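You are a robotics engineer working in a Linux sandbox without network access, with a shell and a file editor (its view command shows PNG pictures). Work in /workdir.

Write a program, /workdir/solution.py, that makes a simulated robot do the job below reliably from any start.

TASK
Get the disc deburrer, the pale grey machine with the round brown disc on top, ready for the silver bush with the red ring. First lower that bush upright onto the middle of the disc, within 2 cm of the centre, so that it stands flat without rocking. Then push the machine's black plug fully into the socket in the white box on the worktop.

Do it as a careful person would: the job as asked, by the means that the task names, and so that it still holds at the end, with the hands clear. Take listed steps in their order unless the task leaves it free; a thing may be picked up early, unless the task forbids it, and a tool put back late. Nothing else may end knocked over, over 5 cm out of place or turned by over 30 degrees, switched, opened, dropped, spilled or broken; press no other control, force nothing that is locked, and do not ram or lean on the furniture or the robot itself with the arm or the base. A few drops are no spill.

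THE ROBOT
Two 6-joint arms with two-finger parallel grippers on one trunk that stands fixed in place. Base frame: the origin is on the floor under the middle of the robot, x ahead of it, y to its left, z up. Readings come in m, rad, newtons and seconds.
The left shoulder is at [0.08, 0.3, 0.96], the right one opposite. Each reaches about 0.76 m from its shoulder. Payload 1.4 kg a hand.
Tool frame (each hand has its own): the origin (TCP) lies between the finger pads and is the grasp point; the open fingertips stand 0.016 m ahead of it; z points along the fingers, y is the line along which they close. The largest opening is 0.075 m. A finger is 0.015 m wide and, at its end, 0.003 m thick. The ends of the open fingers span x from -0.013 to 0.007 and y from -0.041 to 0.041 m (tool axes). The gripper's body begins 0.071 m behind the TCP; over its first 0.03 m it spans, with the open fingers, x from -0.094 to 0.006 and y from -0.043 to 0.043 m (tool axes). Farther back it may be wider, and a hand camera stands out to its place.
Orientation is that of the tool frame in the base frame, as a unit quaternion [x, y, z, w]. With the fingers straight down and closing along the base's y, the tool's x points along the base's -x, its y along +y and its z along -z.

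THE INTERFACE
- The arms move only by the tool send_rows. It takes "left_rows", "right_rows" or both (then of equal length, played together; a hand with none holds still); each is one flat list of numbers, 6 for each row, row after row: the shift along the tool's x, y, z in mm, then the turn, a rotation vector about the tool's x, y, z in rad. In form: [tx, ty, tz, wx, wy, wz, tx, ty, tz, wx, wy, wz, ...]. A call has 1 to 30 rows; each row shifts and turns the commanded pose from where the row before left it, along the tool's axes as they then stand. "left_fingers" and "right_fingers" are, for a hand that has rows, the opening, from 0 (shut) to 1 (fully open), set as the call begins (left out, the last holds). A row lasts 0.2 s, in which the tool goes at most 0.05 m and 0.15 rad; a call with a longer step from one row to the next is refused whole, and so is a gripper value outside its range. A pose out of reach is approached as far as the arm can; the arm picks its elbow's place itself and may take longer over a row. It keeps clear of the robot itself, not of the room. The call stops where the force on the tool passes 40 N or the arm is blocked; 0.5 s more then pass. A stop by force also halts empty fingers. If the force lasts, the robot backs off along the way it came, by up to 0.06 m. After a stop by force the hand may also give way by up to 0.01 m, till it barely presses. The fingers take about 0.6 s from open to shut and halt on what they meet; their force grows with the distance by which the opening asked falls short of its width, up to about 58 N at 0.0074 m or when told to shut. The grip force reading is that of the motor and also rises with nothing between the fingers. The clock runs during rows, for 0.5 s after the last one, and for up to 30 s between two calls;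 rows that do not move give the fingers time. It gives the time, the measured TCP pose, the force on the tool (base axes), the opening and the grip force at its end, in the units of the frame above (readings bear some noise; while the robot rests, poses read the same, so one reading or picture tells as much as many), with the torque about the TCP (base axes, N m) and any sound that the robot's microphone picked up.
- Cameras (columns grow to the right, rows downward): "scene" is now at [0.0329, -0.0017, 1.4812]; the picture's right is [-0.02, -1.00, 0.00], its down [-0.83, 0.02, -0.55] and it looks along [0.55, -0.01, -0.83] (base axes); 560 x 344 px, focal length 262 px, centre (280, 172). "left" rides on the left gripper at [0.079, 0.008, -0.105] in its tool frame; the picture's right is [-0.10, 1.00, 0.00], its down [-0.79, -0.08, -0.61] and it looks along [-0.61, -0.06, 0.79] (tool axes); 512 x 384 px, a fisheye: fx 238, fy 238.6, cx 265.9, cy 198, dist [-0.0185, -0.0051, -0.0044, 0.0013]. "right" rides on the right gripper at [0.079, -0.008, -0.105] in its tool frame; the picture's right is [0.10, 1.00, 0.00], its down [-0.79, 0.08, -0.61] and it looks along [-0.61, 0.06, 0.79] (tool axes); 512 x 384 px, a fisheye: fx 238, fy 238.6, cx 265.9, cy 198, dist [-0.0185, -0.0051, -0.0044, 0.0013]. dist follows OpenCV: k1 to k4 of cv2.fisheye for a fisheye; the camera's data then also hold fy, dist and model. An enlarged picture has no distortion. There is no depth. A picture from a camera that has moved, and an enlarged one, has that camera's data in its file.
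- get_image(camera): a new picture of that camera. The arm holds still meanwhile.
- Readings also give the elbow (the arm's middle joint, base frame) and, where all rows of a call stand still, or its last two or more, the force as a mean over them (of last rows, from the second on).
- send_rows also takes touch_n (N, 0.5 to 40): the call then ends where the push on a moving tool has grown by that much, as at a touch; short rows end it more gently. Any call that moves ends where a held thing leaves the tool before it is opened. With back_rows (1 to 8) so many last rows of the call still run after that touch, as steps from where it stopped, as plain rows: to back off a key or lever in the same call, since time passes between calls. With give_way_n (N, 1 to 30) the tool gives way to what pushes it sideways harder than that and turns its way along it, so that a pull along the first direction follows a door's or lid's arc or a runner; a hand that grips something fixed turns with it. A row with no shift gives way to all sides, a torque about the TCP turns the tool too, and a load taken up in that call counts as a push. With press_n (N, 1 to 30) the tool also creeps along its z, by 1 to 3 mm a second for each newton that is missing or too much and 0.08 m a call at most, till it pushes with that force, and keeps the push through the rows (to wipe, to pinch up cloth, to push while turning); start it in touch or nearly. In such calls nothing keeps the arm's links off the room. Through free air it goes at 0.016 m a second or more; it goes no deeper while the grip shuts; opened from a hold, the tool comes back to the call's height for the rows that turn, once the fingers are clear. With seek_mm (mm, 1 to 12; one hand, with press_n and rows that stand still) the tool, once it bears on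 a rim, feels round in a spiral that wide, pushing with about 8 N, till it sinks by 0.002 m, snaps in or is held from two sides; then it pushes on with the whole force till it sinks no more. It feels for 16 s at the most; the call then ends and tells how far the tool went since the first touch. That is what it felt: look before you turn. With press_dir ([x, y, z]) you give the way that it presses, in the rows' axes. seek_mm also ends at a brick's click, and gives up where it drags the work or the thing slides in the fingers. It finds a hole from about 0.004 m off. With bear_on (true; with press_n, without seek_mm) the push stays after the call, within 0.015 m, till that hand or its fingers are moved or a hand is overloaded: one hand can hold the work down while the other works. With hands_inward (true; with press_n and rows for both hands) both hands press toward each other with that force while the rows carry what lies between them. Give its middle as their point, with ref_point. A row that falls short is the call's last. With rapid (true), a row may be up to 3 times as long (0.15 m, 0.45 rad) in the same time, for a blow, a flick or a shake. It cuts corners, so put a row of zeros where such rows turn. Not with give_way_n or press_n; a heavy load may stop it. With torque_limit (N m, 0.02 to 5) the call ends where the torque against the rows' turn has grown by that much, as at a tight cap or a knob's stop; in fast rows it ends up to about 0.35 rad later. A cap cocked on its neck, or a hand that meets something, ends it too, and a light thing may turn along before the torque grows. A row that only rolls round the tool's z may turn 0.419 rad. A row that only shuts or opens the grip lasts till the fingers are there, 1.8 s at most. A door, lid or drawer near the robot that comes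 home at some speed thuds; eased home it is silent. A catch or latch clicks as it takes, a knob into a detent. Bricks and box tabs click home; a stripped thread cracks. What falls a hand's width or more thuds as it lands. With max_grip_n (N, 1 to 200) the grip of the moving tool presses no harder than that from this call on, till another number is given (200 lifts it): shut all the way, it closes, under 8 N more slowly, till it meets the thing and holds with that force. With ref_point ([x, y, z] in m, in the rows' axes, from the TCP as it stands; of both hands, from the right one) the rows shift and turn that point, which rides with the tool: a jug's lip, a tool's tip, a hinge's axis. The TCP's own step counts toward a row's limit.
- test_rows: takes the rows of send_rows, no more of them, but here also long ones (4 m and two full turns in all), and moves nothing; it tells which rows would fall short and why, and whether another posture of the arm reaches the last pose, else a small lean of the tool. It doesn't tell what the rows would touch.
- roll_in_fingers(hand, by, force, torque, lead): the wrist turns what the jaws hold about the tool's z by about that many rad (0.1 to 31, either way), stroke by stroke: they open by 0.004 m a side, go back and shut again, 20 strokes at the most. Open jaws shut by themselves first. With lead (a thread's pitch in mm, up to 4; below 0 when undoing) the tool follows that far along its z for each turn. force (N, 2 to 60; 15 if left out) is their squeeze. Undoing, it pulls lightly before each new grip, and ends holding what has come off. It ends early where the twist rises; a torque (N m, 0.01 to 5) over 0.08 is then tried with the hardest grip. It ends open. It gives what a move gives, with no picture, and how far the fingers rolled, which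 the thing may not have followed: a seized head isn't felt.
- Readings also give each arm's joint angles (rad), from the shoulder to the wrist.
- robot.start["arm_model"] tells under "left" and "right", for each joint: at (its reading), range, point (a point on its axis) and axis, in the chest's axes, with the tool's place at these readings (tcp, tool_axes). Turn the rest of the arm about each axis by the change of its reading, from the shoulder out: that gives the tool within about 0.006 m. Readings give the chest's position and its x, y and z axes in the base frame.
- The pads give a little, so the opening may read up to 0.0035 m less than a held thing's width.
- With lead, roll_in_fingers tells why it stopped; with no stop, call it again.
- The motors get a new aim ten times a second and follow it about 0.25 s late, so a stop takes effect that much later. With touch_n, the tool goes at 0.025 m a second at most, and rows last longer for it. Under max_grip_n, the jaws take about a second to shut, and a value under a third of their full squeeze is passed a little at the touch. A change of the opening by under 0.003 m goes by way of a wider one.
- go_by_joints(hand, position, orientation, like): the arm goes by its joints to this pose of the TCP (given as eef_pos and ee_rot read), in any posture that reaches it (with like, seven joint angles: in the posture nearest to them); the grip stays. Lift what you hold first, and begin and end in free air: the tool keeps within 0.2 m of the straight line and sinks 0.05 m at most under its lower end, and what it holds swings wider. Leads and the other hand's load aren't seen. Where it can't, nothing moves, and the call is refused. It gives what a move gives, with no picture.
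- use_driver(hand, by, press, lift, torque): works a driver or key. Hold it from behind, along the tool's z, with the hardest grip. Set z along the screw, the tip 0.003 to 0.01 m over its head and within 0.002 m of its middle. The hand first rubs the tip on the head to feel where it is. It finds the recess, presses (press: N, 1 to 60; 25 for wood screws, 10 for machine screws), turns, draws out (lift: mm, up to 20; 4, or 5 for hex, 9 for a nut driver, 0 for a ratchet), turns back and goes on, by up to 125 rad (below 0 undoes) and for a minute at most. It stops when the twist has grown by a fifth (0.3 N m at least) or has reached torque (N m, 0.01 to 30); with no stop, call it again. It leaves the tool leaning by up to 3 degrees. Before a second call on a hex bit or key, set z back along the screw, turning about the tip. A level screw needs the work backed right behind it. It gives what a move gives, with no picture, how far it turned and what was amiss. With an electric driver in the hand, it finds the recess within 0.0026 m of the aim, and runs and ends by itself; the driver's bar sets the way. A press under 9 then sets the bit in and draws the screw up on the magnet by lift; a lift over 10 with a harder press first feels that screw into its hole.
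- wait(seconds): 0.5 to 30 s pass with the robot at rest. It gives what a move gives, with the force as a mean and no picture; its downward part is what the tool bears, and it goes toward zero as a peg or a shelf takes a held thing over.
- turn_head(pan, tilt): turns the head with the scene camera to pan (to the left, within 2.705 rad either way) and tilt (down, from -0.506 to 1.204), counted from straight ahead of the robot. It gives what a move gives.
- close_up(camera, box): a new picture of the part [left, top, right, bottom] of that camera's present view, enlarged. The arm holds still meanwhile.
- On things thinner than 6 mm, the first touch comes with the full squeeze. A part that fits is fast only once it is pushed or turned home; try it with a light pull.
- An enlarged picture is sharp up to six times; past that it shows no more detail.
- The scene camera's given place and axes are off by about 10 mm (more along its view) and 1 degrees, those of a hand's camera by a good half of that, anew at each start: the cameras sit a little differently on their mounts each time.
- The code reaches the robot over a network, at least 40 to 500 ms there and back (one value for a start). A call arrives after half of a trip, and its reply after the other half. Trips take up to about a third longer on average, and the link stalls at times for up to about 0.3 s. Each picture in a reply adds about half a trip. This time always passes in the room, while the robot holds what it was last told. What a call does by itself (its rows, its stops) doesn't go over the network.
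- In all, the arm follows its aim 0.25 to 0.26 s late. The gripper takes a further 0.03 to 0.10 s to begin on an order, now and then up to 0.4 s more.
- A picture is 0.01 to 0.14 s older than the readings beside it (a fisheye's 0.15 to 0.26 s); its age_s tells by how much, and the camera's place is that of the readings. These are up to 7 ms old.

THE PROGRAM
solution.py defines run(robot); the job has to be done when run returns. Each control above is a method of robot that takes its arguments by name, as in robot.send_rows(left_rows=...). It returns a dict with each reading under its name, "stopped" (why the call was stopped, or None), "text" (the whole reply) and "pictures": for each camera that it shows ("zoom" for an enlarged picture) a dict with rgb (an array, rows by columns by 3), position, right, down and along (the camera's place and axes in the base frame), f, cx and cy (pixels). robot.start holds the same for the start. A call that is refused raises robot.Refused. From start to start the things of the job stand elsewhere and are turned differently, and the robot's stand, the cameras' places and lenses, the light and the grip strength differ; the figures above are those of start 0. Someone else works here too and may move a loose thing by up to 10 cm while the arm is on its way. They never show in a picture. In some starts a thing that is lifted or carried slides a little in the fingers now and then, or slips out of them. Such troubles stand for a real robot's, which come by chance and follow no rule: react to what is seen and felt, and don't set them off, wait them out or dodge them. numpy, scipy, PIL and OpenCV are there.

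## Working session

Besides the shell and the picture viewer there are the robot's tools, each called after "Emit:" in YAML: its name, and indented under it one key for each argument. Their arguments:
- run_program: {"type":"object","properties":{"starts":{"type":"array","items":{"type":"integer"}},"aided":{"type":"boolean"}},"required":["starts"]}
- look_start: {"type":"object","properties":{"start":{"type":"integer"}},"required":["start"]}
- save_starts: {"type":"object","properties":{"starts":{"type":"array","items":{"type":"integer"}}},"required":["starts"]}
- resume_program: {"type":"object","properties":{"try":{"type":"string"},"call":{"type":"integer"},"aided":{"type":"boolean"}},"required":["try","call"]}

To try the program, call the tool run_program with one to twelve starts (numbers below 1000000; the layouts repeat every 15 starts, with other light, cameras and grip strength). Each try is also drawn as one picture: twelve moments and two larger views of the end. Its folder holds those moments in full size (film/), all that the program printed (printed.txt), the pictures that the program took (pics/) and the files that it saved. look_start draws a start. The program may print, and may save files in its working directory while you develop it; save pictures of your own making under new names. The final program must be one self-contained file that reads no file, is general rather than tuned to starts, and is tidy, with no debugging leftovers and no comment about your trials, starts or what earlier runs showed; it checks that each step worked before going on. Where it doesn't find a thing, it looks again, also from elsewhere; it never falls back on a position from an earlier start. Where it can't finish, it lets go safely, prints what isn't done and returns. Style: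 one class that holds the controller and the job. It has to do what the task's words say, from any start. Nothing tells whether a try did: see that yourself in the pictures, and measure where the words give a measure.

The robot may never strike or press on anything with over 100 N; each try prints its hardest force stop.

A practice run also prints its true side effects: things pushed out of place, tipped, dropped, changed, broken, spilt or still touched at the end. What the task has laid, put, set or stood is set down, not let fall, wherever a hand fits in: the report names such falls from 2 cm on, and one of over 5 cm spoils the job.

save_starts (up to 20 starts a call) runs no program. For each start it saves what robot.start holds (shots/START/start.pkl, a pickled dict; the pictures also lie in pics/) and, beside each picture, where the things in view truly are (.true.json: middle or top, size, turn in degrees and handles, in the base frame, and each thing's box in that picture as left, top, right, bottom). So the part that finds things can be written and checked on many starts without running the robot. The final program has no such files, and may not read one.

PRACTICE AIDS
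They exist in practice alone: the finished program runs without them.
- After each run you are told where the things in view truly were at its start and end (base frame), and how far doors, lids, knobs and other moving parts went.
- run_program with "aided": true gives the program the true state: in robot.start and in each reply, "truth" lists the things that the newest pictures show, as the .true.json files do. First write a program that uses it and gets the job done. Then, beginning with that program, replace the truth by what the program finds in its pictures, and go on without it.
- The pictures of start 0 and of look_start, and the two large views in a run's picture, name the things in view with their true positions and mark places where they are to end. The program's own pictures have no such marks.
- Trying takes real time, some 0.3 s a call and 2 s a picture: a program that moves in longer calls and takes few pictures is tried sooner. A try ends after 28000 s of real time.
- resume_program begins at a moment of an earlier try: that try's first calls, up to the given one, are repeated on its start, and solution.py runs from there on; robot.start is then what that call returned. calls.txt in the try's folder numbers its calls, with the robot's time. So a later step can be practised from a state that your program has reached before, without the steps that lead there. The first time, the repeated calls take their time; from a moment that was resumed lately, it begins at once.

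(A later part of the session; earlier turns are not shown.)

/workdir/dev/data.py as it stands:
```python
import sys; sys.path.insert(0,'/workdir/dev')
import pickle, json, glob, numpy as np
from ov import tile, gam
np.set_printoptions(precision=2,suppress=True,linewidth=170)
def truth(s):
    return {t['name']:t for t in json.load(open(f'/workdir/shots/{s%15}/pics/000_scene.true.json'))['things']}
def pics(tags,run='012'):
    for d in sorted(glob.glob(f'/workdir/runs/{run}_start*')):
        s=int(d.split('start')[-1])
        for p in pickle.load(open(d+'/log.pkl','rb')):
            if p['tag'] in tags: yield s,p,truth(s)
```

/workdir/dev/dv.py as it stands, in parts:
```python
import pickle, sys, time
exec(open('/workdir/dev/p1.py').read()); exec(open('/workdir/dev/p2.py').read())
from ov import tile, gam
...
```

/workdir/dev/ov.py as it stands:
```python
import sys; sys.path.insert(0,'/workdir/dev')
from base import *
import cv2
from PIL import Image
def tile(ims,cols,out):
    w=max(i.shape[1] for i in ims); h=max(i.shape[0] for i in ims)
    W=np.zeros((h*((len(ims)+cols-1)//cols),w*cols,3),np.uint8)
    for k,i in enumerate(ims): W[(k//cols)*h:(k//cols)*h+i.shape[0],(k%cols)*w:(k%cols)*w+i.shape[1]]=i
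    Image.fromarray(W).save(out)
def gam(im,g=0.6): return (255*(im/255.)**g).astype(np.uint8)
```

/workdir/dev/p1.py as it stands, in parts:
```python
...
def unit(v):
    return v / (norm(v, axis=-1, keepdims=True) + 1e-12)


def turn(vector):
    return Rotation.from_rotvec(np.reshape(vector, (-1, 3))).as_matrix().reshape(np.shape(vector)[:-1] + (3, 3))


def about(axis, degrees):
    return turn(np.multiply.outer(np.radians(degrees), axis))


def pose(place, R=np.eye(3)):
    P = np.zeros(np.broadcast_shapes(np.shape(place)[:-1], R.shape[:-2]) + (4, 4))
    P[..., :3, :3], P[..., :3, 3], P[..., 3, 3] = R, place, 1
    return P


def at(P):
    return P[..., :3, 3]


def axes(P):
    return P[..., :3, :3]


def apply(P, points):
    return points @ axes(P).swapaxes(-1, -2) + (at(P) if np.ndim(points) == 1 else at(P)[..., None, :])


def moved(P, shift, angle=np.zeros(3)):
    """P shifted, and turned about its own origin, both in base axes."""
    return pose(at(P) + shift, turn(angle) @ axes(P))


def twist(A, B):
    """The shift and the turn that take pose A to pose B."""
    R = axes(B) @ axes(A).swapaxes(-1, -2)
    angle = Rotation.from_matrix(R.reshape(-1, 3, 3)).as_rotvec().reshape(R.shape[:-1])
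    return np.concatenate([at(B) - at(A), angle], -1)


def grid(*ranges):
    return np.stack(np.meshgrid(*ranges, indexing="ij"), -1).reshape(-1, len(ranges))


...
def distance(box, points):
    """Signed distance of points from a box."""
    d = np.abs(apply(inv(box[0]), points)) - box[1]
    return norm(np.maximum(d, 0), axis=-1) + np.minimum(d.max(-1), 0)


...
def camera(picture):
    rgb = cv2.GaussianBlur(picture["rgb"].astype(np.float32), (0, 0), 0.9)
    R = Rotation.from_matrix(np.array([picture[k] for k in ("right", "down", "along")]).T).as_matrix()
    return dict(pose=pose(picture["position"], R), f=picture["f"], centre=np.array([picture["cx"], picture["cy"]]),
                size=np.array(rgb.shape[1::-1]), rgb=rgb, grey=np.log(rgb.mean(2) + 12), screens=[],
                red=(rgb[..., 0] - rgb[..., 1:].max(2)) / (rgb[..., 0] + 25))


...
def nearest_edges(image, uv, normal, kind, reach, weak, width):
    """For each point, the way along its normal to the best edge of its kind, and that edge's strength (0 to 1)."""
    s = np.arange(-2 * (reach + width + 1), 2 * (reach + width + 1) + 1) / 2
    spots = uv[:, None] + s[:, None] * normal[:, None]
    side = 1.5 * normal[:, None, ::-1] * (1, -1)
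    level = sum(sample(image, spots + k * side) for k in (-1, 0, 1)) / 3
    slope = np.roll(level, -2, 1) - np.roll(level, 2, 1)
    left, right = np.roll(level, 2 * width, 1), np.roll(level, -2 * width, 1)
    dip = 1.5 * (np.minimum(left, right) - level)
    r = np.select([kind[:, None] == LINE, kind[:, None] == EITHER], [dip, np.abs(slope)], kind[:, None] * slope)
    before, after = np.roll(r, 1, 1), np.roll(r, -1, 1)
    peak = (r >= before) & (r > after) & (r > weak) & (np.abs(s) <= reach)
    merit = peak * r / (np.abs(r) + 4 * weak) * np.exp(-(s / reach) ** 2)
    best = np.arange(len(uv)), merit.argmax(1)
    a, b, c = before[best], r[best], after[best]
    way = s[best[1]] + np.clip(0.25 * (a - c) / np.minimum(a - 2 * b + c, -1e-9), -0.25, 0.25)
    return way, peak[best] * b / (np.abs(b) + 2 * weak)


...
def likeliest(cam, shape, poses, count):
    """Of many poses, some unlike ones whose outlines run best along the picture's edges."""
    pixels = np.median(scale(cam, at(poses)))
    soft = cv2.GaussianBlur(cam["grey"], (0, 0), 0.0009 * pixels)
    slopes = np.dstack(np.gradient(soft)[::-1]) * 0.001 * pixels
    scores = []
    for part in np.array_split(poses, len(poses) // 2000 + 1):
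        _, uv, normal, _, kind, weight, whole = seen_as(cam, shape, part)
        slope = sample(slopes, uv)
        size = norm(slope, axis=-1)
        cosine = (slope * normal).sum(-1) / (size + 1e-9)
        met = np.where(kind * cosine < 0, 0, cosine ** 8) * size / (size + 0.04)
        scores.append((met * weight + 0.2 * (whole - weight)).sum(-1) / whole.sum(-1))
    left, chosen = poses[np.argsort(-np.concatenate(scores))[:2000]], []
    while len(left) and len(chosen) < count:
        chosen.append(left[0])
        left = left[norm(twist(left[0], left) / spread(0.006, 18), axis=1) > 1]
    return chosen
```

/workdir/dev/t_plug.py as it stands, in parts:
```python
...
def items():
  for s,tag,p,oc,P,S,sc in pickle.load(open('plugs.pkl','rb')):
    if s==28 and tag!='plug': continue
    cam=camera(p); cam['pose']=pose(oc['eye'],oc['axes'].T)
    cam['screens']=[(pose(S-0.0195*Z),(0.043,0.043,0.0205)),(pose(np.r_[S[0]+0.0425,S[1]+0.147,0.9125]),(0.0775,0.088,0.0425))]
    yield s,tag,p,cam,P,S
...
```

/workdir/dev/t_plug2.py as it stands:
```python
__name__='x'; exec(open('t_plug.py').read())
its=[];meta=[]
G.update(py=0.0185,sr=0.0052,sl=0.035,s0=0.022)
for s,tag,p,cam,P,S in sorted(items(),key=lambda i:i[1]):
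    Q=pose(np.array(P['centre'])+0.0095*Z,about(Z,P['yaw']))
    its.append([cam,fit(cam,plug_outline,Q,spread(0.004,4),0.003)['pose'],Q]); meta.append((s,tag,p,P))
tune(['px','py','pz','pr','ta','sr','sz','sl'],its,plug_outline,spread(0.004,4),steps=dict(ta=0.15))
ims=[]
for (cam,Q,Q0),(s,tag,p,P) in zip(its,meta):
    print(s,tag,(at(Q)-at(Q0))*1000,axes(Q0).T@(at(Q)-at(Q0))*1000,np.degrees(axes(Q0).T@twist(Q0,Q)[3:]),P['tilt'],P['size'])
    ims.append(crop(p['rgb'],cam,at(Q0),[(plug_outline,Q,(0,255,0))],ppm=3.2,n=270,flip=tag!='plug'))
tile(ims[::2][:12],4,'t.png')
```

View /workdir/dev/t.png

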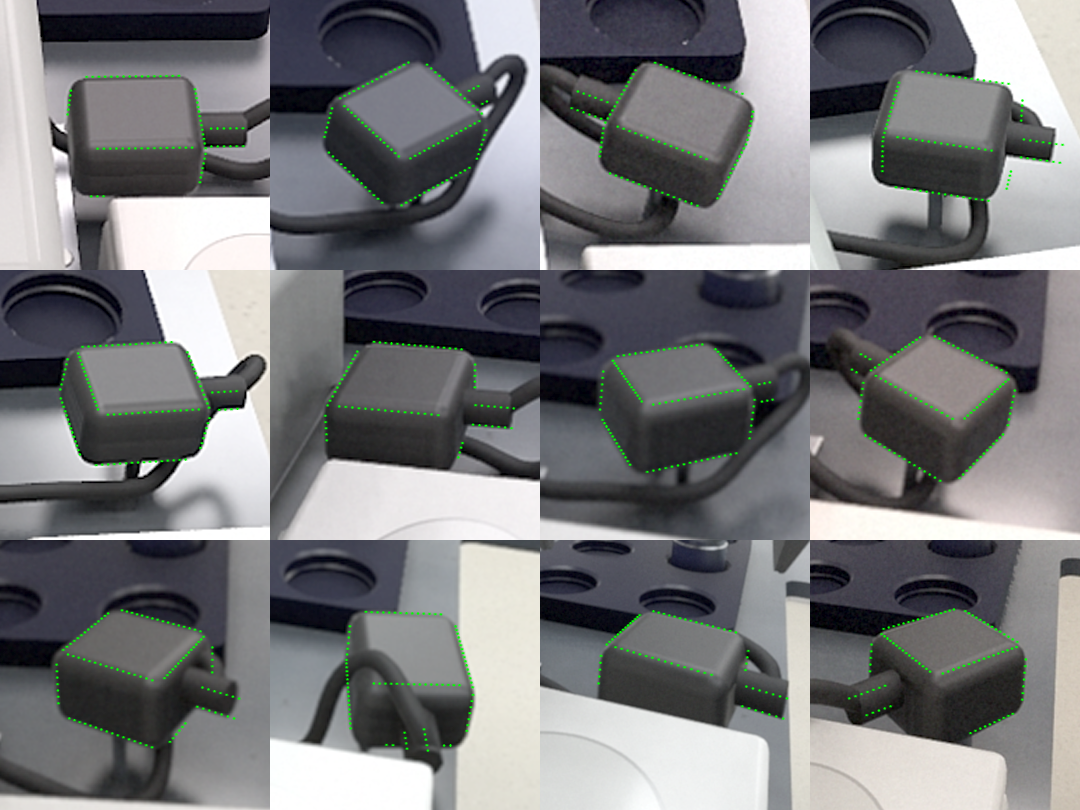

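```bash
cd /workdir/dev; python3 - <<'E'
import re
s=open('p1.py').read()
s=s.replace('grey=np.log(rgb.mean(2) + 12)','grey=rgb.mean(2) + 12')
s=s.replace("""for k in (-1, 0, 1)) / 3
""","""for k in (-1, 0, 1))
    level /= level.mean(1, keepdims=True)
""")
s=s.replace('cv2.GaussianBlur(cam["grey"], (0, 0), 0.0009','cv2.GaussianBlur(np.log(cam["grey"]), (0, 0), 0.0009')
s=s.replace('red=(rgb[..., 0] - rgb[..., 1:].max(2)) / (rgb[..., 0] + 25))','red=1 + (rgb[..., 0] - rgb[..., 1:].max(2)) / (rgb[..., 0] + 25))')
open('p1.py','w').write(s)
s=open('t_plug2.py').read()
s=s.replace("G.update(py=0.0185,sr=0.0052,sl=0.035,s0=0.022)","G.update(px=0.0178,py=0.0198,pz=0.012,pr=0.005,ta=0.55,sr=0.0048,sl=0.034,s0=0.022,sz=0.001)").replace("steps=dict(ta=0.15)","step=0.0004,steps=dict(ta=0.1)").replace("'sz','sl'","'sz'").replace("+0.0095*Z","+0.0100*Z")
s=s.replace("    print(s,tag,(at(Q)-at(Q0))*1000,axes","    E.append(np.r_[(at(Q)-at(Q0))*1000,np.degrees(twist(Q0,Q)[3:])]); 0 and print(s,tag,(at(Q)-at(Q0))*1000,axes").replace("ims=[]","ims=[];E=[]")
s+="E=np.array(E)\nfor a in (E[:10],E[10:19],E[19:]): print(np.median(a,0),a.std(0))\n"
open('t_plug2.py','w').write(s)
E
time python3 t_plug2.py
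```

```text
0.797 {'px': 17.4, 'py': 19.4, 'pz': 12.0, 'pr': 5.4, 'ta': 550.0, 'sr': 5.2, 'sz': 1.8}
0.806 {'px': 17.6, 'py': 19.6, 'pz': 12.0, 'pr': 5.6, 'ta': 500.0, 'sr': 5.2, 'sz': 1.8}
0.808 {'px': 17.6, 'py': 19.7, 'pz': 12.0, 'pr': 5.6, 'ta': 500.0, 'sr': 5.3, 'sz': 1.8}
[-0.36  0.35  0.39  1.59 -3.37  0.58] [0.79 0.35 0.59 2.33 2.24 1.41]
[-0.3   0.04  0.16 -0.14 -0.21  0.93] [1.89 0.99 1.42 1.7  2.7  0.86]
[-0.66 -0.02  0.74  0.19  0.49  0.46] [1.37 0.54 0.45 1.55 2.22 0.91]
real	0m35.484s
user	0m35.339s
sys	0m0.248s
```

View /workdir/dev/t.png

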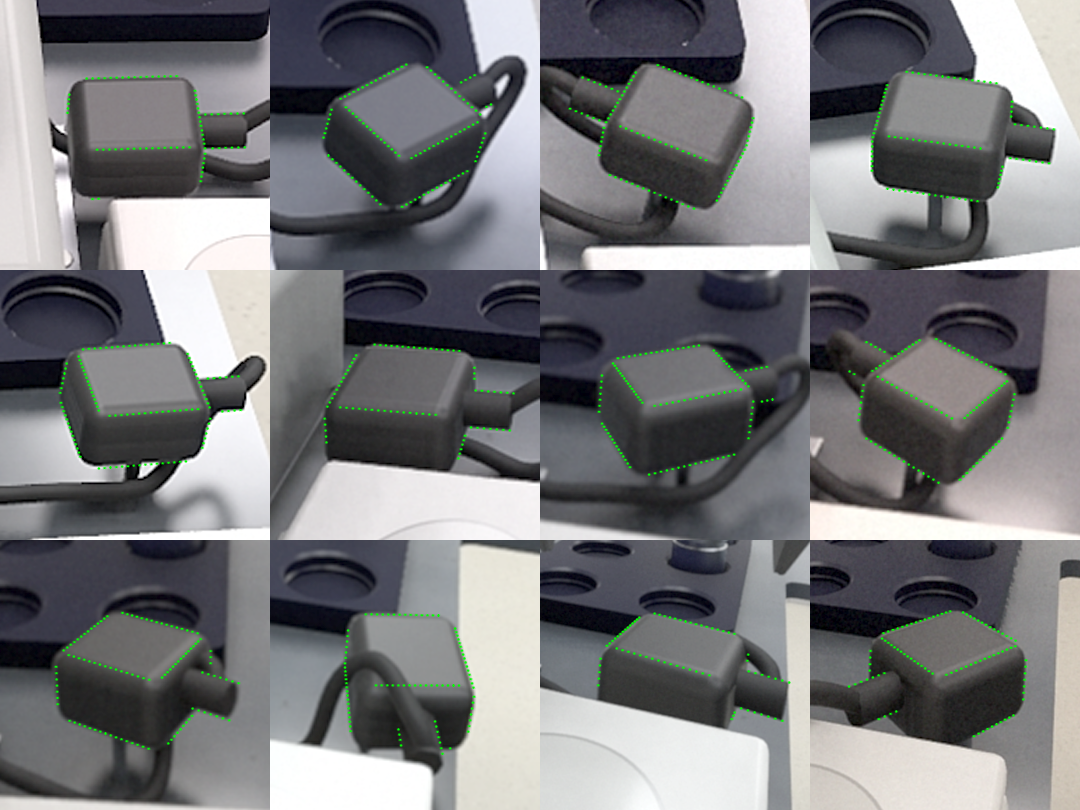

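```bash
cd /workdir/dev; sed -i 's/^G = dict(px.*/G = dict(px=0.0177, py=0.0197, pz=0.012, pr=0.0056, ta=0.5, sr=0.0053, sl=0.033, sz=0.0018, s0=0.022)/' p2.py; sed -i 's/+0.0095\*Z/+0.0103*Z/; s/\[0.901\]/[0.9012]/' t_plug.py; python3 t_plug.py
```

```text
15 plug 29 0.4s score 0.85 shown 0.69 [-1.08  0.35 -0.09] dyaw 2 tilt 3/2 | 0.76 vs 0.72 at 180
16 plug 106 0.5s score 0.84 shown 0.83 [-0.32  0.27  0.09] dyaw 1 tilt 3/0 | 0.79 vs 0.71 at 90
17 plug 31 0.5s score 0.77 shown 1.00 [ 0.61  0.73 -0.1 ] dyaw -1 tilt 3/1 | 0.77 vs 0.67 at -180
20 plug 126 0.5s score 0.85 shown 0.94 [-0.35  0.23  0.29] dyaw -0 tilt 2/1 | 0.83 vs 0.79 at -180
21 plug 39 0.4s score 0.80 shown 1.00 [-0.4   0.01 -0.21] dyaw -3 tilt 3/5 | 0.80 vs 0.71 at -179
23 plug 84 0.5s score 0.78 shown 1.00 [ 1.53 -0.43 -1.  ] dyaw -1 tilt 2/5 | 0.78 vs 0.74 at -180
24 plug 29 0.4s score 0.81 shown 1.00 [-0.4   1.3  -0.03] dyaw 2 tilt 4/3 | 0.81 vs 0.70 at 180
26 plug 3 0.4s score 0.76 shown 0.90 [-1.03  0.58  0.07] dyaw 0 tilt 4/0 | 0.73 vs 0.69 at 179
28 plug 20 0.4s score 0.81 shown 1.00 [0.02 0.63 0.25] dyaw -0 tilt 3/1 | 0.81 vs 0.76 at 179
29 plug 180 0.5s score 0.72 shown 1.00 [-1.4  -0.53  0.1 ] dyaw -2 tilt 2/7 | 0.72 vs 0.66 at -178
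15 rlook 132 0.5s score 0.85 shown 0.78 [-1.51  0.11 -0.31] dyaw 3 tilt 3/2 | 0.79 vs 0.72 at 178
16 rlook 131 0.5s score 0.79 shown 0.79 [-0.73 -0.05 -0.03] dyaw 2 tilt 2/0 | 0.73 vs 0.65 at 93
17 rlook 70 0.5s score 0.81 shown 1.00 [-0.74 -0.01 -0.04] dyaw 2 tilt 2/1 | 0.81 vs 0.74 at 178
20 rlook 124 0.5s score 0.80 shown 0.92 [ 0.48 -0.28 -0.15] dyaw 1 tilt 2/1 | 0.78 vs 0.74 at 179
21 rlook 123 0.5s score 0.75 shown 1.00 [ 1.69  2.95 -2.08] dyaw -0 tilt 4/5 | 0.75 vs 0.72 at 93
23 rlook 107 0.5s score 0.79 shown 1.00 [ 1.59  0.02 -0.83] dyaw 1 tilt 4/5 | 0.79 vs 0.77 at -179
24 rlook 92 0.5s score 0.83 shown 1.00 [-0.31  0.04 -0.42] dyaw 3 tilt 2/3 | 0.83 vs 0.77 at -180
26 rlook 152 0.5s score 0.82 shown 1.00 [-1.07  0.21  0.1 ] dyaw 1 tilt 1/0 | 0.82 vs 0.78 at -180
29 rlook 142 0.5s score 0.73 shown 0.93 [-1.32 -0.22 -0.32] dyaw -1 tilt 4/7 | 0.72 vs 0.70 at 180
15 rpre 57 0.4s score 0.80 shown 0.77 [-1.62  0.26  0.29] dyaw 1 tilt 2/2 | 0.74 vs 0.68 at 94
16 rpre 84 0.5s score 0.86 shown 0.72 [ 0.17  0.2  -0.14] dyaw 1 tilt 1/0 | 0.78 vs 0.65 at 180
17 rpre 78 0.5s score 0.84 shown 1.00 [ 0.5   0.63 -0.1 ] dyaw -1 tilt 1/1 | 0.84 vs 0.75 at 180
20 rpre 59 0.5s score 0.82 shown 0.83 [ 0.04 -0.45  0.22] dyaw 2 tilt 2/1 | 0.78 vs 0.74 at 179
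21 rpre 58 0.5s score 0.82 shown 1.00 [-0.3  -0.61  0.13] dyaw 0 tilt 5/5 | 0.82 vs 0.71 at 179
23 rpre 61 0.4s score 0.79 shown 0.94 [ 1.6   0.08 -0.65] dyaw 1 tilt 5/5 | 0.78 vs 0.76 at -179
24 rpre 97 0.5s score 0.76 shown 1.00 [-1.02 -0.53  0.61] dyaw 3 tilt 2/3 | 0.76 vs 0.71 at 180
26 rpre 35 0.5s score 0.79 shown 1.00 [-0.62  0.46  0.39] dyaw -0 tilt 0/0 | 0.79 vs 0.76 at -180
29 rpre 108 0.5s score 0.73 shown 0.91 [-3.63 -1.05  0.8 ] dyaw 0 tilt 4/7 | 0.71 vs 0.71 at -179
```

```bash
cd /workdir/dev; python3 -c "
import pickle,numpy as np
np.set_printoptions(precision=4,suppress=True,linewidth=170)
for s in (0,5,9):
    r=pickle.load(open(f'../shots/{s}/start.pkl','rb'))
    print(r['chest position'],r['chest axes'],r['head pan, tilt'],r['right_eef_pos'],r['left_eef_pos'])
    if s==0:
        for k,v in r['arm_model']['right'].items(): print(k,v)
        print(r['arm_model']['left']['range'])
        print(r.keys())
"; cat ident.py
```

```text
[-0.0001, -0.0002, 0.9599] [[1.0, 0.0, 0.0], [0.0, 1.0, 0.0], [0.0, 0.0, 1.0]] [-0.021, 0.986] [0.3964, -0.3013, 0.8844] [0.397, 0.3, 0.8849]
at [-0.00419, 0.46653, 0.0, 1.63014, 1.0458, 1.56888, -0.00471]
range [[-2.58309, 3.01942], [-1.53589, 2.05949], [0.0, 0.0], [0.03491, 3.05433], [-1.53589, 1.53589], [0.03491, 3.10669], [-2.05949, 2.05949]]
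point [[0.06, -0.3, -0.0409], [0.08, -0.3001, 0.0], [0.08, -0.3001, 0.0], [0.1987, -0.3006, 0.2358], [0.4407, -0.3016, 0.1647], [0.4802, -0.3017, 0.0907], [0.4407, -0.3015, 0.0554]]
axis [[0.0, 0.0, 1.0], [0.0042, 1.0, 0.0], [0.0, 0.0, 0.0], [0.0042, 1.0, 0.0], [0.0042, 1.0, 0.0], [-1.0, 0.0042, 0.0008], [-0.0008, 0.002, -1.0]]
slides [False, False, False, False, False, False, False]
tcp [0.3966, -0.3013, -0.0755]
tool_axes [[-1.0, -0.0006, 0.0007], [-0.0006, 1.0, 0.002], [-0.0008, 0.002, -1.0]]
[[-2.58309, 3.01942], [-1.53589, 2.05949], [0.0, 0.0], [0.03491, 3.05433], [-1.53589, 1.53589], [0.03491, 3.10669], [-2.05949, 2.05949]]
dict_keys(['stopped', 'text', 'time_s', 'left_eef_pos', 'left_ee_rot', 'left_ft_force', 'left_wrist_torque', 'left_gripper_width', 'left_gripper_force', 'left_joint angles', 'left_elbow', 'right_eef_pos', 'right_ee_rot', 'right_ft_force', 'right_wrist_torque', 'right_gripper_width', 'right_gripper_force', 'right_joint angles', 'right_elbow', 'chest position', 'chest axes', 'head pan, tilt', 'pictures', 'arm_model'])
[-0.0, -0.0001, 0.96] [[1.0, 0.0, 0.0], [0.0, 1.0, 0.0], [0.0, 0.0, 1.0]] [0.267, 0.731] [0.3975, -0.3024, 0.8845] [0.3972, 0.301, 0.8854]
[0.0001, -0.0003, 0.9599] [[1.0, 0.0, 0.0], [0.0, 1.0, 0.0], [0.0, 0.0, 1.0]] [-0.325, 0.679] [0.3972, -0.3016, 0.8845] [0.3974, 0.3008, 0.8868]
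import sys; sys.path.insert(0,'/workdir/dev')
from base import *
m,mv=pickle.load(open(sys.argv[1]+'/mv.pkl','rb'))
A=Arm(m['right'],np.array([0,0,0.96]))
rows=[]
for k,x in enumerate(mv):
    r=x['r']; q=np.array(r['right_joint angles'])[IDX]
    p=np.array(r['right_eef_pos']);R=Rot.from_quat(r['right_ee_rot']).as_matrix()
    qm,_=A.ik(p,R,q)
    qc,_=A.ik(*x['cmd'],q)
    F=r.get('right_mean force',r['right_ft_force'])
    tau=-A.jac(q).T@np.r_[F,r['right_wrist_torque']]
    rows.append(np.r_[qc,q,tau,qm])
rows=np.array(rows)
np.save('/tmp/rows.npy',rows)
D=rows[3:51]
for j in range(6):
    e=D[:,j]-D[:,6+j]
    c=np.polyfit(e,D[:,12+j],1)
    print(j,'K,b',c,'res',np.std(np.polyval(c,e)-D[:,12+j]),'e range',e.min(),e.max(),'qm-q',np.std(D[:,18+j]-D[:,6+j]))
for j in range(6):
    print(j,'cmd',np.round((D[:36,j]-rows[2,j])*1000).astype(int).tolist())
    print(j,'q  ',np.round((D[:36,6+j]-rows[2,j])*1000).astype(int).tolist())
print(np.round((rows[-5:,:6]-rows[-5:,6:12])*1000)); print(rows[-5:,12:18])
```

```bash
cd /workdir/dev; cat > p3.py <<'E'


# ---------------------------------------------------------------- the arm and the hand

JOINTS = [0, 1, 3, 4, 5, 6]                         # the readings that are real joints
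STIFFNESS = np.array([80, 80, 80, 10, 10, 10.0])    # N m / rad
FULL = 0.075                                        # the widest opening


def hand_pose(place, azimuth, lean):
    """Fingers leaning forward from straight down, toward the azimuth (degrees), and closing level."""
    return pose(place, about(Z, azimuth) @ about(-Y, lean) @ np.diag([-1.0, 1, -1]))


def forward(arm, q):
    """The tool's pose and Jacobian at joint angles q."""
    P, points, lines = np.eye(4), [], []
    for k in range(6):
        points.append(apply(P, arm["point"][k]) + 0 * q[..., :3])
        lines.append(axes(P) @ arm["axis"][k] + 0 * q[..., :3])
        R = turn((q[..., k, None] - arm["at"][k]) * arm["axis"][k])
        P = P @ pose(arm["point"][k] - R @ arm["point"][k], R)
    P, points, lines = P @ arm["tool"], np.stack(points, -2), np.stack(lines, -2)
    return P, np.concatenate([np.cross(lines, at(P)[..., None, :] - points), lines], -1).swapaxes(-1, -2)


def slack(arm, goals):
    """How far (rad) the joints stay from their limits at these poses; negative where they are out of reach."""
    low, high = arm["range"].T + [[0, 0, 0.3, 0, 0, 0], [0] * 6]
    q, weight = arm["at"] + 0 * at(goals)[..., :1], np.array([1, 1, 1, 0.2, 0.2, 0.2])
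    for _ in range(25):
        P, J = forward(arm, q)
        miss, J = twist(P, goals) * weight, J * weight[:, None]
        step = np.linalg.solve(J.swapaxes(-1, -2) @ J + 1e-4 * np.eye(6), J.swapaxes(-1, -2) @ miss[..., None])[..., 0]
        q = np.clip(q + step / np.maximum(1, np.abs(step).max(-1, keepdims=True) / 0.4), low, high)
    return np.minimum(q - low, high - q).min(-1) - 50 * norm(miss, axis=-1)


def hand_points(width):
    """Points on the fingers, the gripper's body and its camera, in the tool frame."""
    z, share, outer, side = grid(np.linspace(0.016, -0.06, 9), (0, 0.25, 0.5, 0.75, 1), (0, 1), (1, -1)).T
    back = np.interp(z, (-0.045, -0.035, 0.016), (-0.093, -0.06, -0.005))
    fingers = np.stack([0.007 + share * (back - 0.007), side * (width / 2 + outer * (0.008 - 0.31 * z)), z], 1)
    body = grid((-0.094, -0.044, 0.006), (-0.045, 0, 0.045), (-0.071, -0.1, -0.15))
    return np.vstack([fingers, body, grid((0.07, 0.094), (-0.02, 0.02), (-0.1, -0.124)), [[0.04, 0, -0.112]]])


def clearance(poses, width, boxes):
    points = apply(poses, hand_points(width))
    return np.min([distance(box, points).min(-1) for box in boxes], 0)


def arm_model(start, hand):
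    model, chest = start["arm_model"][hand], pose(start["chest position"], np.transpose(start["chest axes"]))
    part = {key: np.array(model[key], float)[JOINTS] for key in ("at", "range", "point", "axis")}
    tool = pose(model["tcp"], Rotation.from_matrix(np.transpose(model["tool_axes"])).as_matrix())
    return dict(part, point=apply(chest, part["point"]), axis=unit(part["axis"] @ axes(chest).T), tool=chest @ tool)
E
sed -i "s#exec(open('/workdir/dev/p2.py').read())#exec(open('/workdir/dev/p2.py').read()); exec(open('/workdir/dev/p3.py').read())#" dv.py
cat > t_reach.py <<'E'
exec(open('/workdir/dev/dv.py').read())
arm=arm_model(pickle.load(open('../shots/0/start.pkl','rb')),'right')
AZ=np.arange(-100,130,10); LE=np.arange(0,65,5)
def boxes(S):
    return [(pose(S-0.0195*Z),(0.043,0.043,0.0195)),(pose(np.r_[S[0]+0.0425,S[1]+0.147,0.9125]),(0.0775,0.088,0.0425)),
     (pose(np.r_[S[0]+0.04,S[1]+0.147,0.955]),(0.06,0.06,0.012)),(pose(np.r_[S[0]+0.04,S[1]+0.147,0.99]),(0.03,0.03,0.035)),
     (pose(np.r_[S[0]+0.4-0.067,S[1]+0.5-0.05,0.85]),(0.4,0.5,0.02))]
def row(place,S,w,need=0.005,ms=0.12):
    g=grid(AZ,LE); P=hand_pose(place,g[:,0],g[:,1])
    ok=(np.minimum(slack(arm,P),slack(arm,moved(P,0.02*Z)))>ms)
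    cl=clearance(P,w,boxes(S))
    ok=(ok&(cl>need)).reshape(len(AZ),-1)
    return ' '.join('%2d-%2d'%(LE[o].min(),LE[o].max()) if o.any() else '  .  ' for o in ok)
print(' '*16,' '.join('%5d'%a for a in AZ))
for s in range(15):
    T=truth(s); S=np.r_[T['socket']['centre'][:2],0.909]; P=T['disc deburrer plug']
    print('%2d plug  %5d  '%(s,(P['yaw']-90+180)%360-180),row(np.r_[P['centre'][:2],0.908],S,0.052))
for sx,sy in((0.507,-0.147),(0.557,-0.097),(0.557,-0.147),(0.607,-0.147),(0.607,-0.197)):
    S=np.array([sx,sy,0.909])
    print('seat %.3f %.3f'%(sx,sy),row(S+0.022*Z,S,0.04,0.002))
    print('plate           ',row(S+0.036*Z,S,0.052))
    print('plate front     ',row(S+[-0.02,-0.01,0.036],S,0.052))
    print('table           ',row(S+[0.075,-0.015,0],S,0.052))
E
time python3 t_reach.py
```

```text
                  -100   -90   -80   -70   -60   -50   -40   -30   -20   -10     0    10    20    30    40    50    60    70    80    90   100   110   120
 0 plug    -91     .     .     .     .     .     .     .     .     .     .     .     .     .     .     .     .     .     .     .     .     .     .     .  
 1 plug    -99     .     .     .     .     .     .     .     .     .   50-50 45-60 45-55 45-45   .     .     .     .     .     .     .     .     .     .  
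 2 plug    -55     .     .     .     .     .     .     .     .     .     .     .     .     .     .   45-60 50-60 55-60   .     .     .     .     .     .  
 3 plug    -65     .     .     .     .     .     .     .     .     .     .     .     .     .     .   50-60 50-60 55-60 60-60   .     .     .     .     .  
 4 plug     -1     .     .     .     .     .     .     .     .     .     .     .     .     .     .   45-55 50-55 50-55   .     .     .     .     .     .  
 5 plug    141     .     .     .     .     .     .     .     .     .   50-50 50-50 45-50 50-50 50-55   .     .     .     .     .     .     .     .     .  
 6 plug     64     .     .     .     .     .     .     .     .     .     .     .   40-40 40-40 40-40 45-60 45-60 50-60 60-60   .     .     .     .     .  
 7 plug    -78     .     .     .     .     .     .     .     .   40-50 35-50 35-60 35-55 35-40 35-35   .     .     .     .     .     .     .     .     .  
 8 plug    137     .     .     .     .     .     .     .     .     .   30-35 30-50 30-50 30-50 30-55 30-55 30-45 35-35   .     .     .     .     .     .  
 9 plug   -117     .     .     .     .     .     .     .     .     .     .     .   40-40 40-40 40-50 45-60 50-60 60-60   .     .     .     .     .     .  
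10 plug     24     .     .     .     .     .     .     .   30-30 25-40 25-40 25-40 25-40 25-60 25-60 30-60 30-60 35-55 40-55   .     .     .     .     .  
11 plug    122     .     .     .     .     .     .     .     .     .     .     .     .     .     .     .     .     .     .     .     .     .     .     .  
12 plug      6     .     .     .     .     .     .     .     .     .     .     .     .     .     .   50-60 50-60 60-60   .     .     .     .     .     .  
13 plug    -87     .     .     .     .     .     .     .     .     .     .     .     .     .     .   60-60   .     .     .     .     .     .     .     .  
14 plug   -167     .     .     .     .     .     .     .   30-30 30-40 30-40 25-50 25-50 25-60 25-60 30-55 30-55 35-45 40-40   .     .     .     .     .  
seat 0.507 -0.147   .     .     .     .     .   25-50 20-50 15-50 15-55 15-60 15-60 15-60 15-60 15-60 15-60 15-60 15-60 15-60 20-60 25-60   .     .     .  
plate              .     .     .     .     .   30-55 20-55 20-55 15-55 15-60 15-60 15-60 15-60 15-60 15-60 15-60 20-60 20-60 25-60 30-60   .     .     .  
plate front        .     .     .     .     .   20-60 15-60 15-60 15-60 15-60 15-60 10-60 10-60 15-60 15-60 15-60 15-60 15-60 15-60 25-60   .     .     .  
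table              .     .     .     .     .     .     .     .   30-50 25-50 25-50 25-60 25-50 25-40   .     .     .     .     .     .     .     .     .  
seat 0.557 -0.097   .     .     .     .     .     .   45-50 35-50 30-55 30-60 30-60 25-60 25-60 25-60 25-60 30-60 30-60 35-60 40-60 50-60   .     .     .  
plate              .     .     .     .     .     .   45-55 40-55 35-55 30-60 30-60 30-60 30-60 30-60 30-60 30-60 30-60 35-60 40-60 55-60   .     .     .  
plate front        .     .     .     .     .   60-60 35-60 30-60 25-60 25-60 25-60 25-60 25-60 25-60 25-60 25-60 25-60 30-60 35-60 45-60   .     .     .  
table              .     .     .     .     .     .     .     .   45-50 40-50 40-50 40-60 40-50 40-40   .     .     .     .     .     .     .     .     .  
seat 0.557 -0.147   .     .     .     .     .   40-50 30-50 30-50 25-55 25-60 25-60 25-60 25-60 25-60 25-60 25-60 25-60 30-60 35-60 60-60   .     .     .  
plate              .     .     .     .     .   45-55 35-55 30-55 25-55 25-60 25-60 25-60 25-60 25-60 25-60 25-60 30-60 30-60 40-60   .     .     .     .  
plate front        .     .     .     .     .   35-60 30-60 25-60 20-60 20-60 20-60 20-60 20-60 20-60 20-60 20-60 25-60 25-60 35-60 55-60   .     .     .  
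table              .     .     .     .     .     .     .     .   40-50 35-50 35-50 35-60 35-50 35-40   .     .     .     .     .     .     .     .     .  
seat 0.607 -0.147   .     .     .     .     .     .   50-50 40-50 40-55 35-60 35-60 35-60 35-60 35-60 35-60 35-60 40-60 50-60 60-60   .     .     .     .  
plate              .     .     .     .     .     .   50-55 45-55 40-55 35-60 35-60 35-60 35-60 35-60 35-60 40-60 45-60 50-60   .     .     .     .     .  
plate front        .     .     .     .     .   55-60 45-60 35-60 35-60 30-60 30-60 30-60 30-60 30-60 30-60 35-60 35-60 45-60 55-60   .     .     .     .  
table              .     .     .     .     .     .     .     .   50-50 50-50 45-50 45-60 45-50   .     .     .     .     .     .     .     .     .     .  
seat 0.607 -0.197   .     .     .     .     .   50-50 40-50 35-50 35-55 30-60 30-60 30-60 30-60 30-60 35-60 35-60 40-60 50-60   .     .     .     .     .  
plate              .     .     .     .     .   55-55 45-55 40-55 35-55 35-60 35-60 30-60 30-60 35-60 35-60 40-60 45-60 50-60   .     .     .     .     .  
plate front        .     .     .     .   60-60 45-60 35-60 30-60 30-60 30-60 30-60 30-60 30-60 30-60 30-60 30-60 35-60 45-60 60-60   .     .     .     .  
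table              .     .     .     .     .     .     .     .   50-50 45-50 45-50 45-60 45-50   .     .     .     .     .     .     .     .     .     .  
real	0m3.243s
user	0m3.221s
sys	0m0.187s
```

```bash
cd /workdir/dev; ls ../runs; for d in ../runs/*; do [ -f $d/mv.pkl ] && python3 -c "
import pickle,sys
m,mv=pickle.load(open('$d/mv.pkl','rb')); print('$d',len(mv))"; done | head -12; python3 ident.py $(ls -d ../runs/010* | head -1) 2>&1 | head -30
```

```text
002_start1
003_start0
004_start1
004_start10
004_start11
004_start12
004_start2
004_start3
004_start4
004_start5
004_start6
004_start7
004_start8
004_start9
005_start4
006_start4
007_start4
008_start4
009_start4
010_start4
011_start14
012_start15
012_start16
012_start17
012_start20
012_start21
012_start23
012_start24
012_start26
012_start28
012_start29
../runs/010_start4 56
../runs/011_start14 18
../runs/012_start15 8
../runs/012_start16 8
../runs/012_start17 8
../runs/012_start20 8
../runs/012_start21 8
../runs/012_start23 8
../runs/012_start24 8
../runs/012_start26 8
../runs/012_start28 8
../runs/012_start29 8
0 K,b [61.8089 -0.0418] res 0.19162397653885144 e range -0.005907537593451695 0.0060942095768035665 qm-q 0.0007917068806562074
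1 K,b [27.3876 -0.2993] res 0.8305984525782207 e range -0.014233647828681417 0.015770469668524578 qm-q 0.001304336135565209
2 K,b [49.7263 -0.2115] res 1.2299541691163973 e range -0.015604924216821803 0.008107329850462475 qm-q 0.0026775872934447376
3 K,b [ 0.4677 -0.2752] res 1.0115180182867993 e range -0.011591951021622027 0.01245109293578528 qm-q 0.0019652794051247596
4 K,b [ 6.7266 -0.0048] res 0.0758101929444362 e range -0.00934894512345652 0.011904318076307208 qm-q 0.0012221301962669726
5 K,b [8.0413 0.0204] res 0.08297963892007507 e range -0.011016256323368445 0.010985202893011359 qm-q 0.0011468275849140887
0 cmd [2, 4, 6, 8, 10, 12, 10, 8, 6, 4, 2, 0, -2, -4, -6, -8, -10, -12, -10, -8, -6, -4, -2, 0, 2, 4, 6, 8, 10, 12, 10, 8, 6, 4, 2, 0]
0 q   [4, 2, 4, 5, 7, 9, 5, 5, 5, 4, 4, 2, -2, -3, -5, -7, -7, -9, -9, -7, -7, -5, -5, -3, -3, -2, 2, 4, 7, 7, 7, 5, 5, 4, 4, 2]
1 cmd [2, 4, 6, 8, 10, 12, 14, 16, 14, 12, 10, 8, 6, 4, 2, 0, -2, -4, -6, -8, -10, -12, -14, -16, -14, -12, -10, -8, -6, -4, -2, 0, 2, 4, 6, 8]
1 q   [-10, -10, -2, -2, -2, 0, 0, 0, 2, 4, 4, 4, 4, 2, 2, 2, 2, 2, 2, 2, 0, 0, 0, -3, -3, -3, -5, -5, -5, -5, -5, -3, -3, -3, -3, -2]
2 cmd [-3, -7, -10, -13, -17, -20, -17, -13, -10, -7, -3, 0, 3, 7, 10, 13, 17, 20, 17, 13, 10, 7, 3, 0, -3, -7, -10, -13, -17, -20, -17, -13, -10, -7, -3, 0]
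2 q   [3, 3, -12, -12, -12, -14, -14, -9, -7, -9, -9, -7, -5, 19, 10, 10, 14, 17, 17, 16, 12, 12, 12, 10, 9, 5, 2, 2, -10, -12, -12, -12, -12, -10, -10, -5]
3 cmd [5, 10, 15, 20, 25, 30, 25, 20, 15, 10, 5, 0, -5, -10, -15, -20, -25, -30, -25, -20, -15, -10, -5, 0, 5, 10, 15, 20, 25, 30, 25, 20, 15, 10, 5, 0]
3 q   [-3, -1, 15, 17, 20, 27, 22, 17, 17, 17, 11, 6, 6, -17, -13, -20, -22, -25, -25, -20, -18, -18, -15, -11, -1, 1, 6, 8, 24, 25, 25, 24, 24, 17, 17, 6]
4 cmd [-4, -8, -11, -15, -19, -23, -26, -30, -26, -23, -19, -15, -11, -8, -4, 0, 4, 8, 11, 15, 19, 23, 26, 30, 26, 23, 19, 15, 11, 7, 4, 0, -4, -8, -11, -15]
4 q   [5, -3, -10, -10, -16, -16, -26, -26, -26, -26, -22, -21, -21, -19, -12, -12, 2, 2, 2, 9, 11, 11, 19, 21, 19, 21, 19, 19, 19, 11, 5, 4, 5, -2, -2, -10]
5 cmd [5, 10, 15, 20, 25, 30, 25, 20, 15, 10, 5, 0, -5, -10, -15, -20, -25, -30, -25, -20, -15, -10, -5, 0, 5, 10, 15, 20, 25, 30, 25, 20, 15, 10, 5, 0]
5 q   [7, 9, 9, 10, 14, 28, 26, 26, 21, 16, 16, 3, -2, -5, -9, -14, -16, -19, -19, -19, -18, -18, -9, -9, -2, 2, 5, 17, 21, 26, 26, 26, 23, 16, 14, 2]
[[  3.  14.   5.   7.   1.   8.]
 [ -1.   7.   4.  -4.   9.  -8.]
 [ -4. -17.  -6.   7.  -9.  -8.]
 [ -4.  12. -12.  12. -10. -11.]
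 [ 12. 145. -54. 206.  38.  59.]]
[[ 0.0867  0.2578 -0.3651 -0.57   -0.0608  0.0677]
 [-0.4643  1.2121  1.4479  0.9144  0.1973 -0.1027]
 [-0.031  -1.1032 -0.3976  0.1298 -0.0557  0.0048]
 [-1.0328 -1.3132 -2.5425 -2.08    0.2574 -0.3577]
 [ 0.6171 -0.4911 -0.8142 -1.0416 -0.0928  0.1794]]
```

```bash
cd /workdir/dev; python3 -c "
from data import *
import cv2
ims=[]
for s,p,T in pics(['rlook','rpre']):
    if s==28: ims.append(gam(p['rgb'],0.8)[::-1,::-1]); print(p['r']['right_eef_pos'],p['r']['right_joint angles'])
for s in (2,11):
    o=pickle.load(open(f'../runs/004_start{s}/out.pkl','rb'))
    print(type(o), list(o.keys()) if isinstance(o,dict) else len(o))
for s,p,T in pics(['llook']):
    if s in (17,26): ims.append(gam(p['rgb'],0.8)[::-1,::-1])
tile(ims,2,'t.png')
"
```

```text
[0.607, -0.2172, 1.0296] [0.173, 0.745, 0.0, 0.703, 1.007, 1.679, 0.131]
[0.6756, -0.2003, 0.9768] [0.161, 1.077, 0.0, 0.354, 0.935, 1.573, 0.009]
<class 'dict'> ['truth', 'scene', 'red-ringed short bush', 'abrasive disc', 'disc deburrer plug']
<class 'dict'> ['truth', 'scene', 'red-ringed short bush', 'abrasive disc', 'disc deburrer plug']
```

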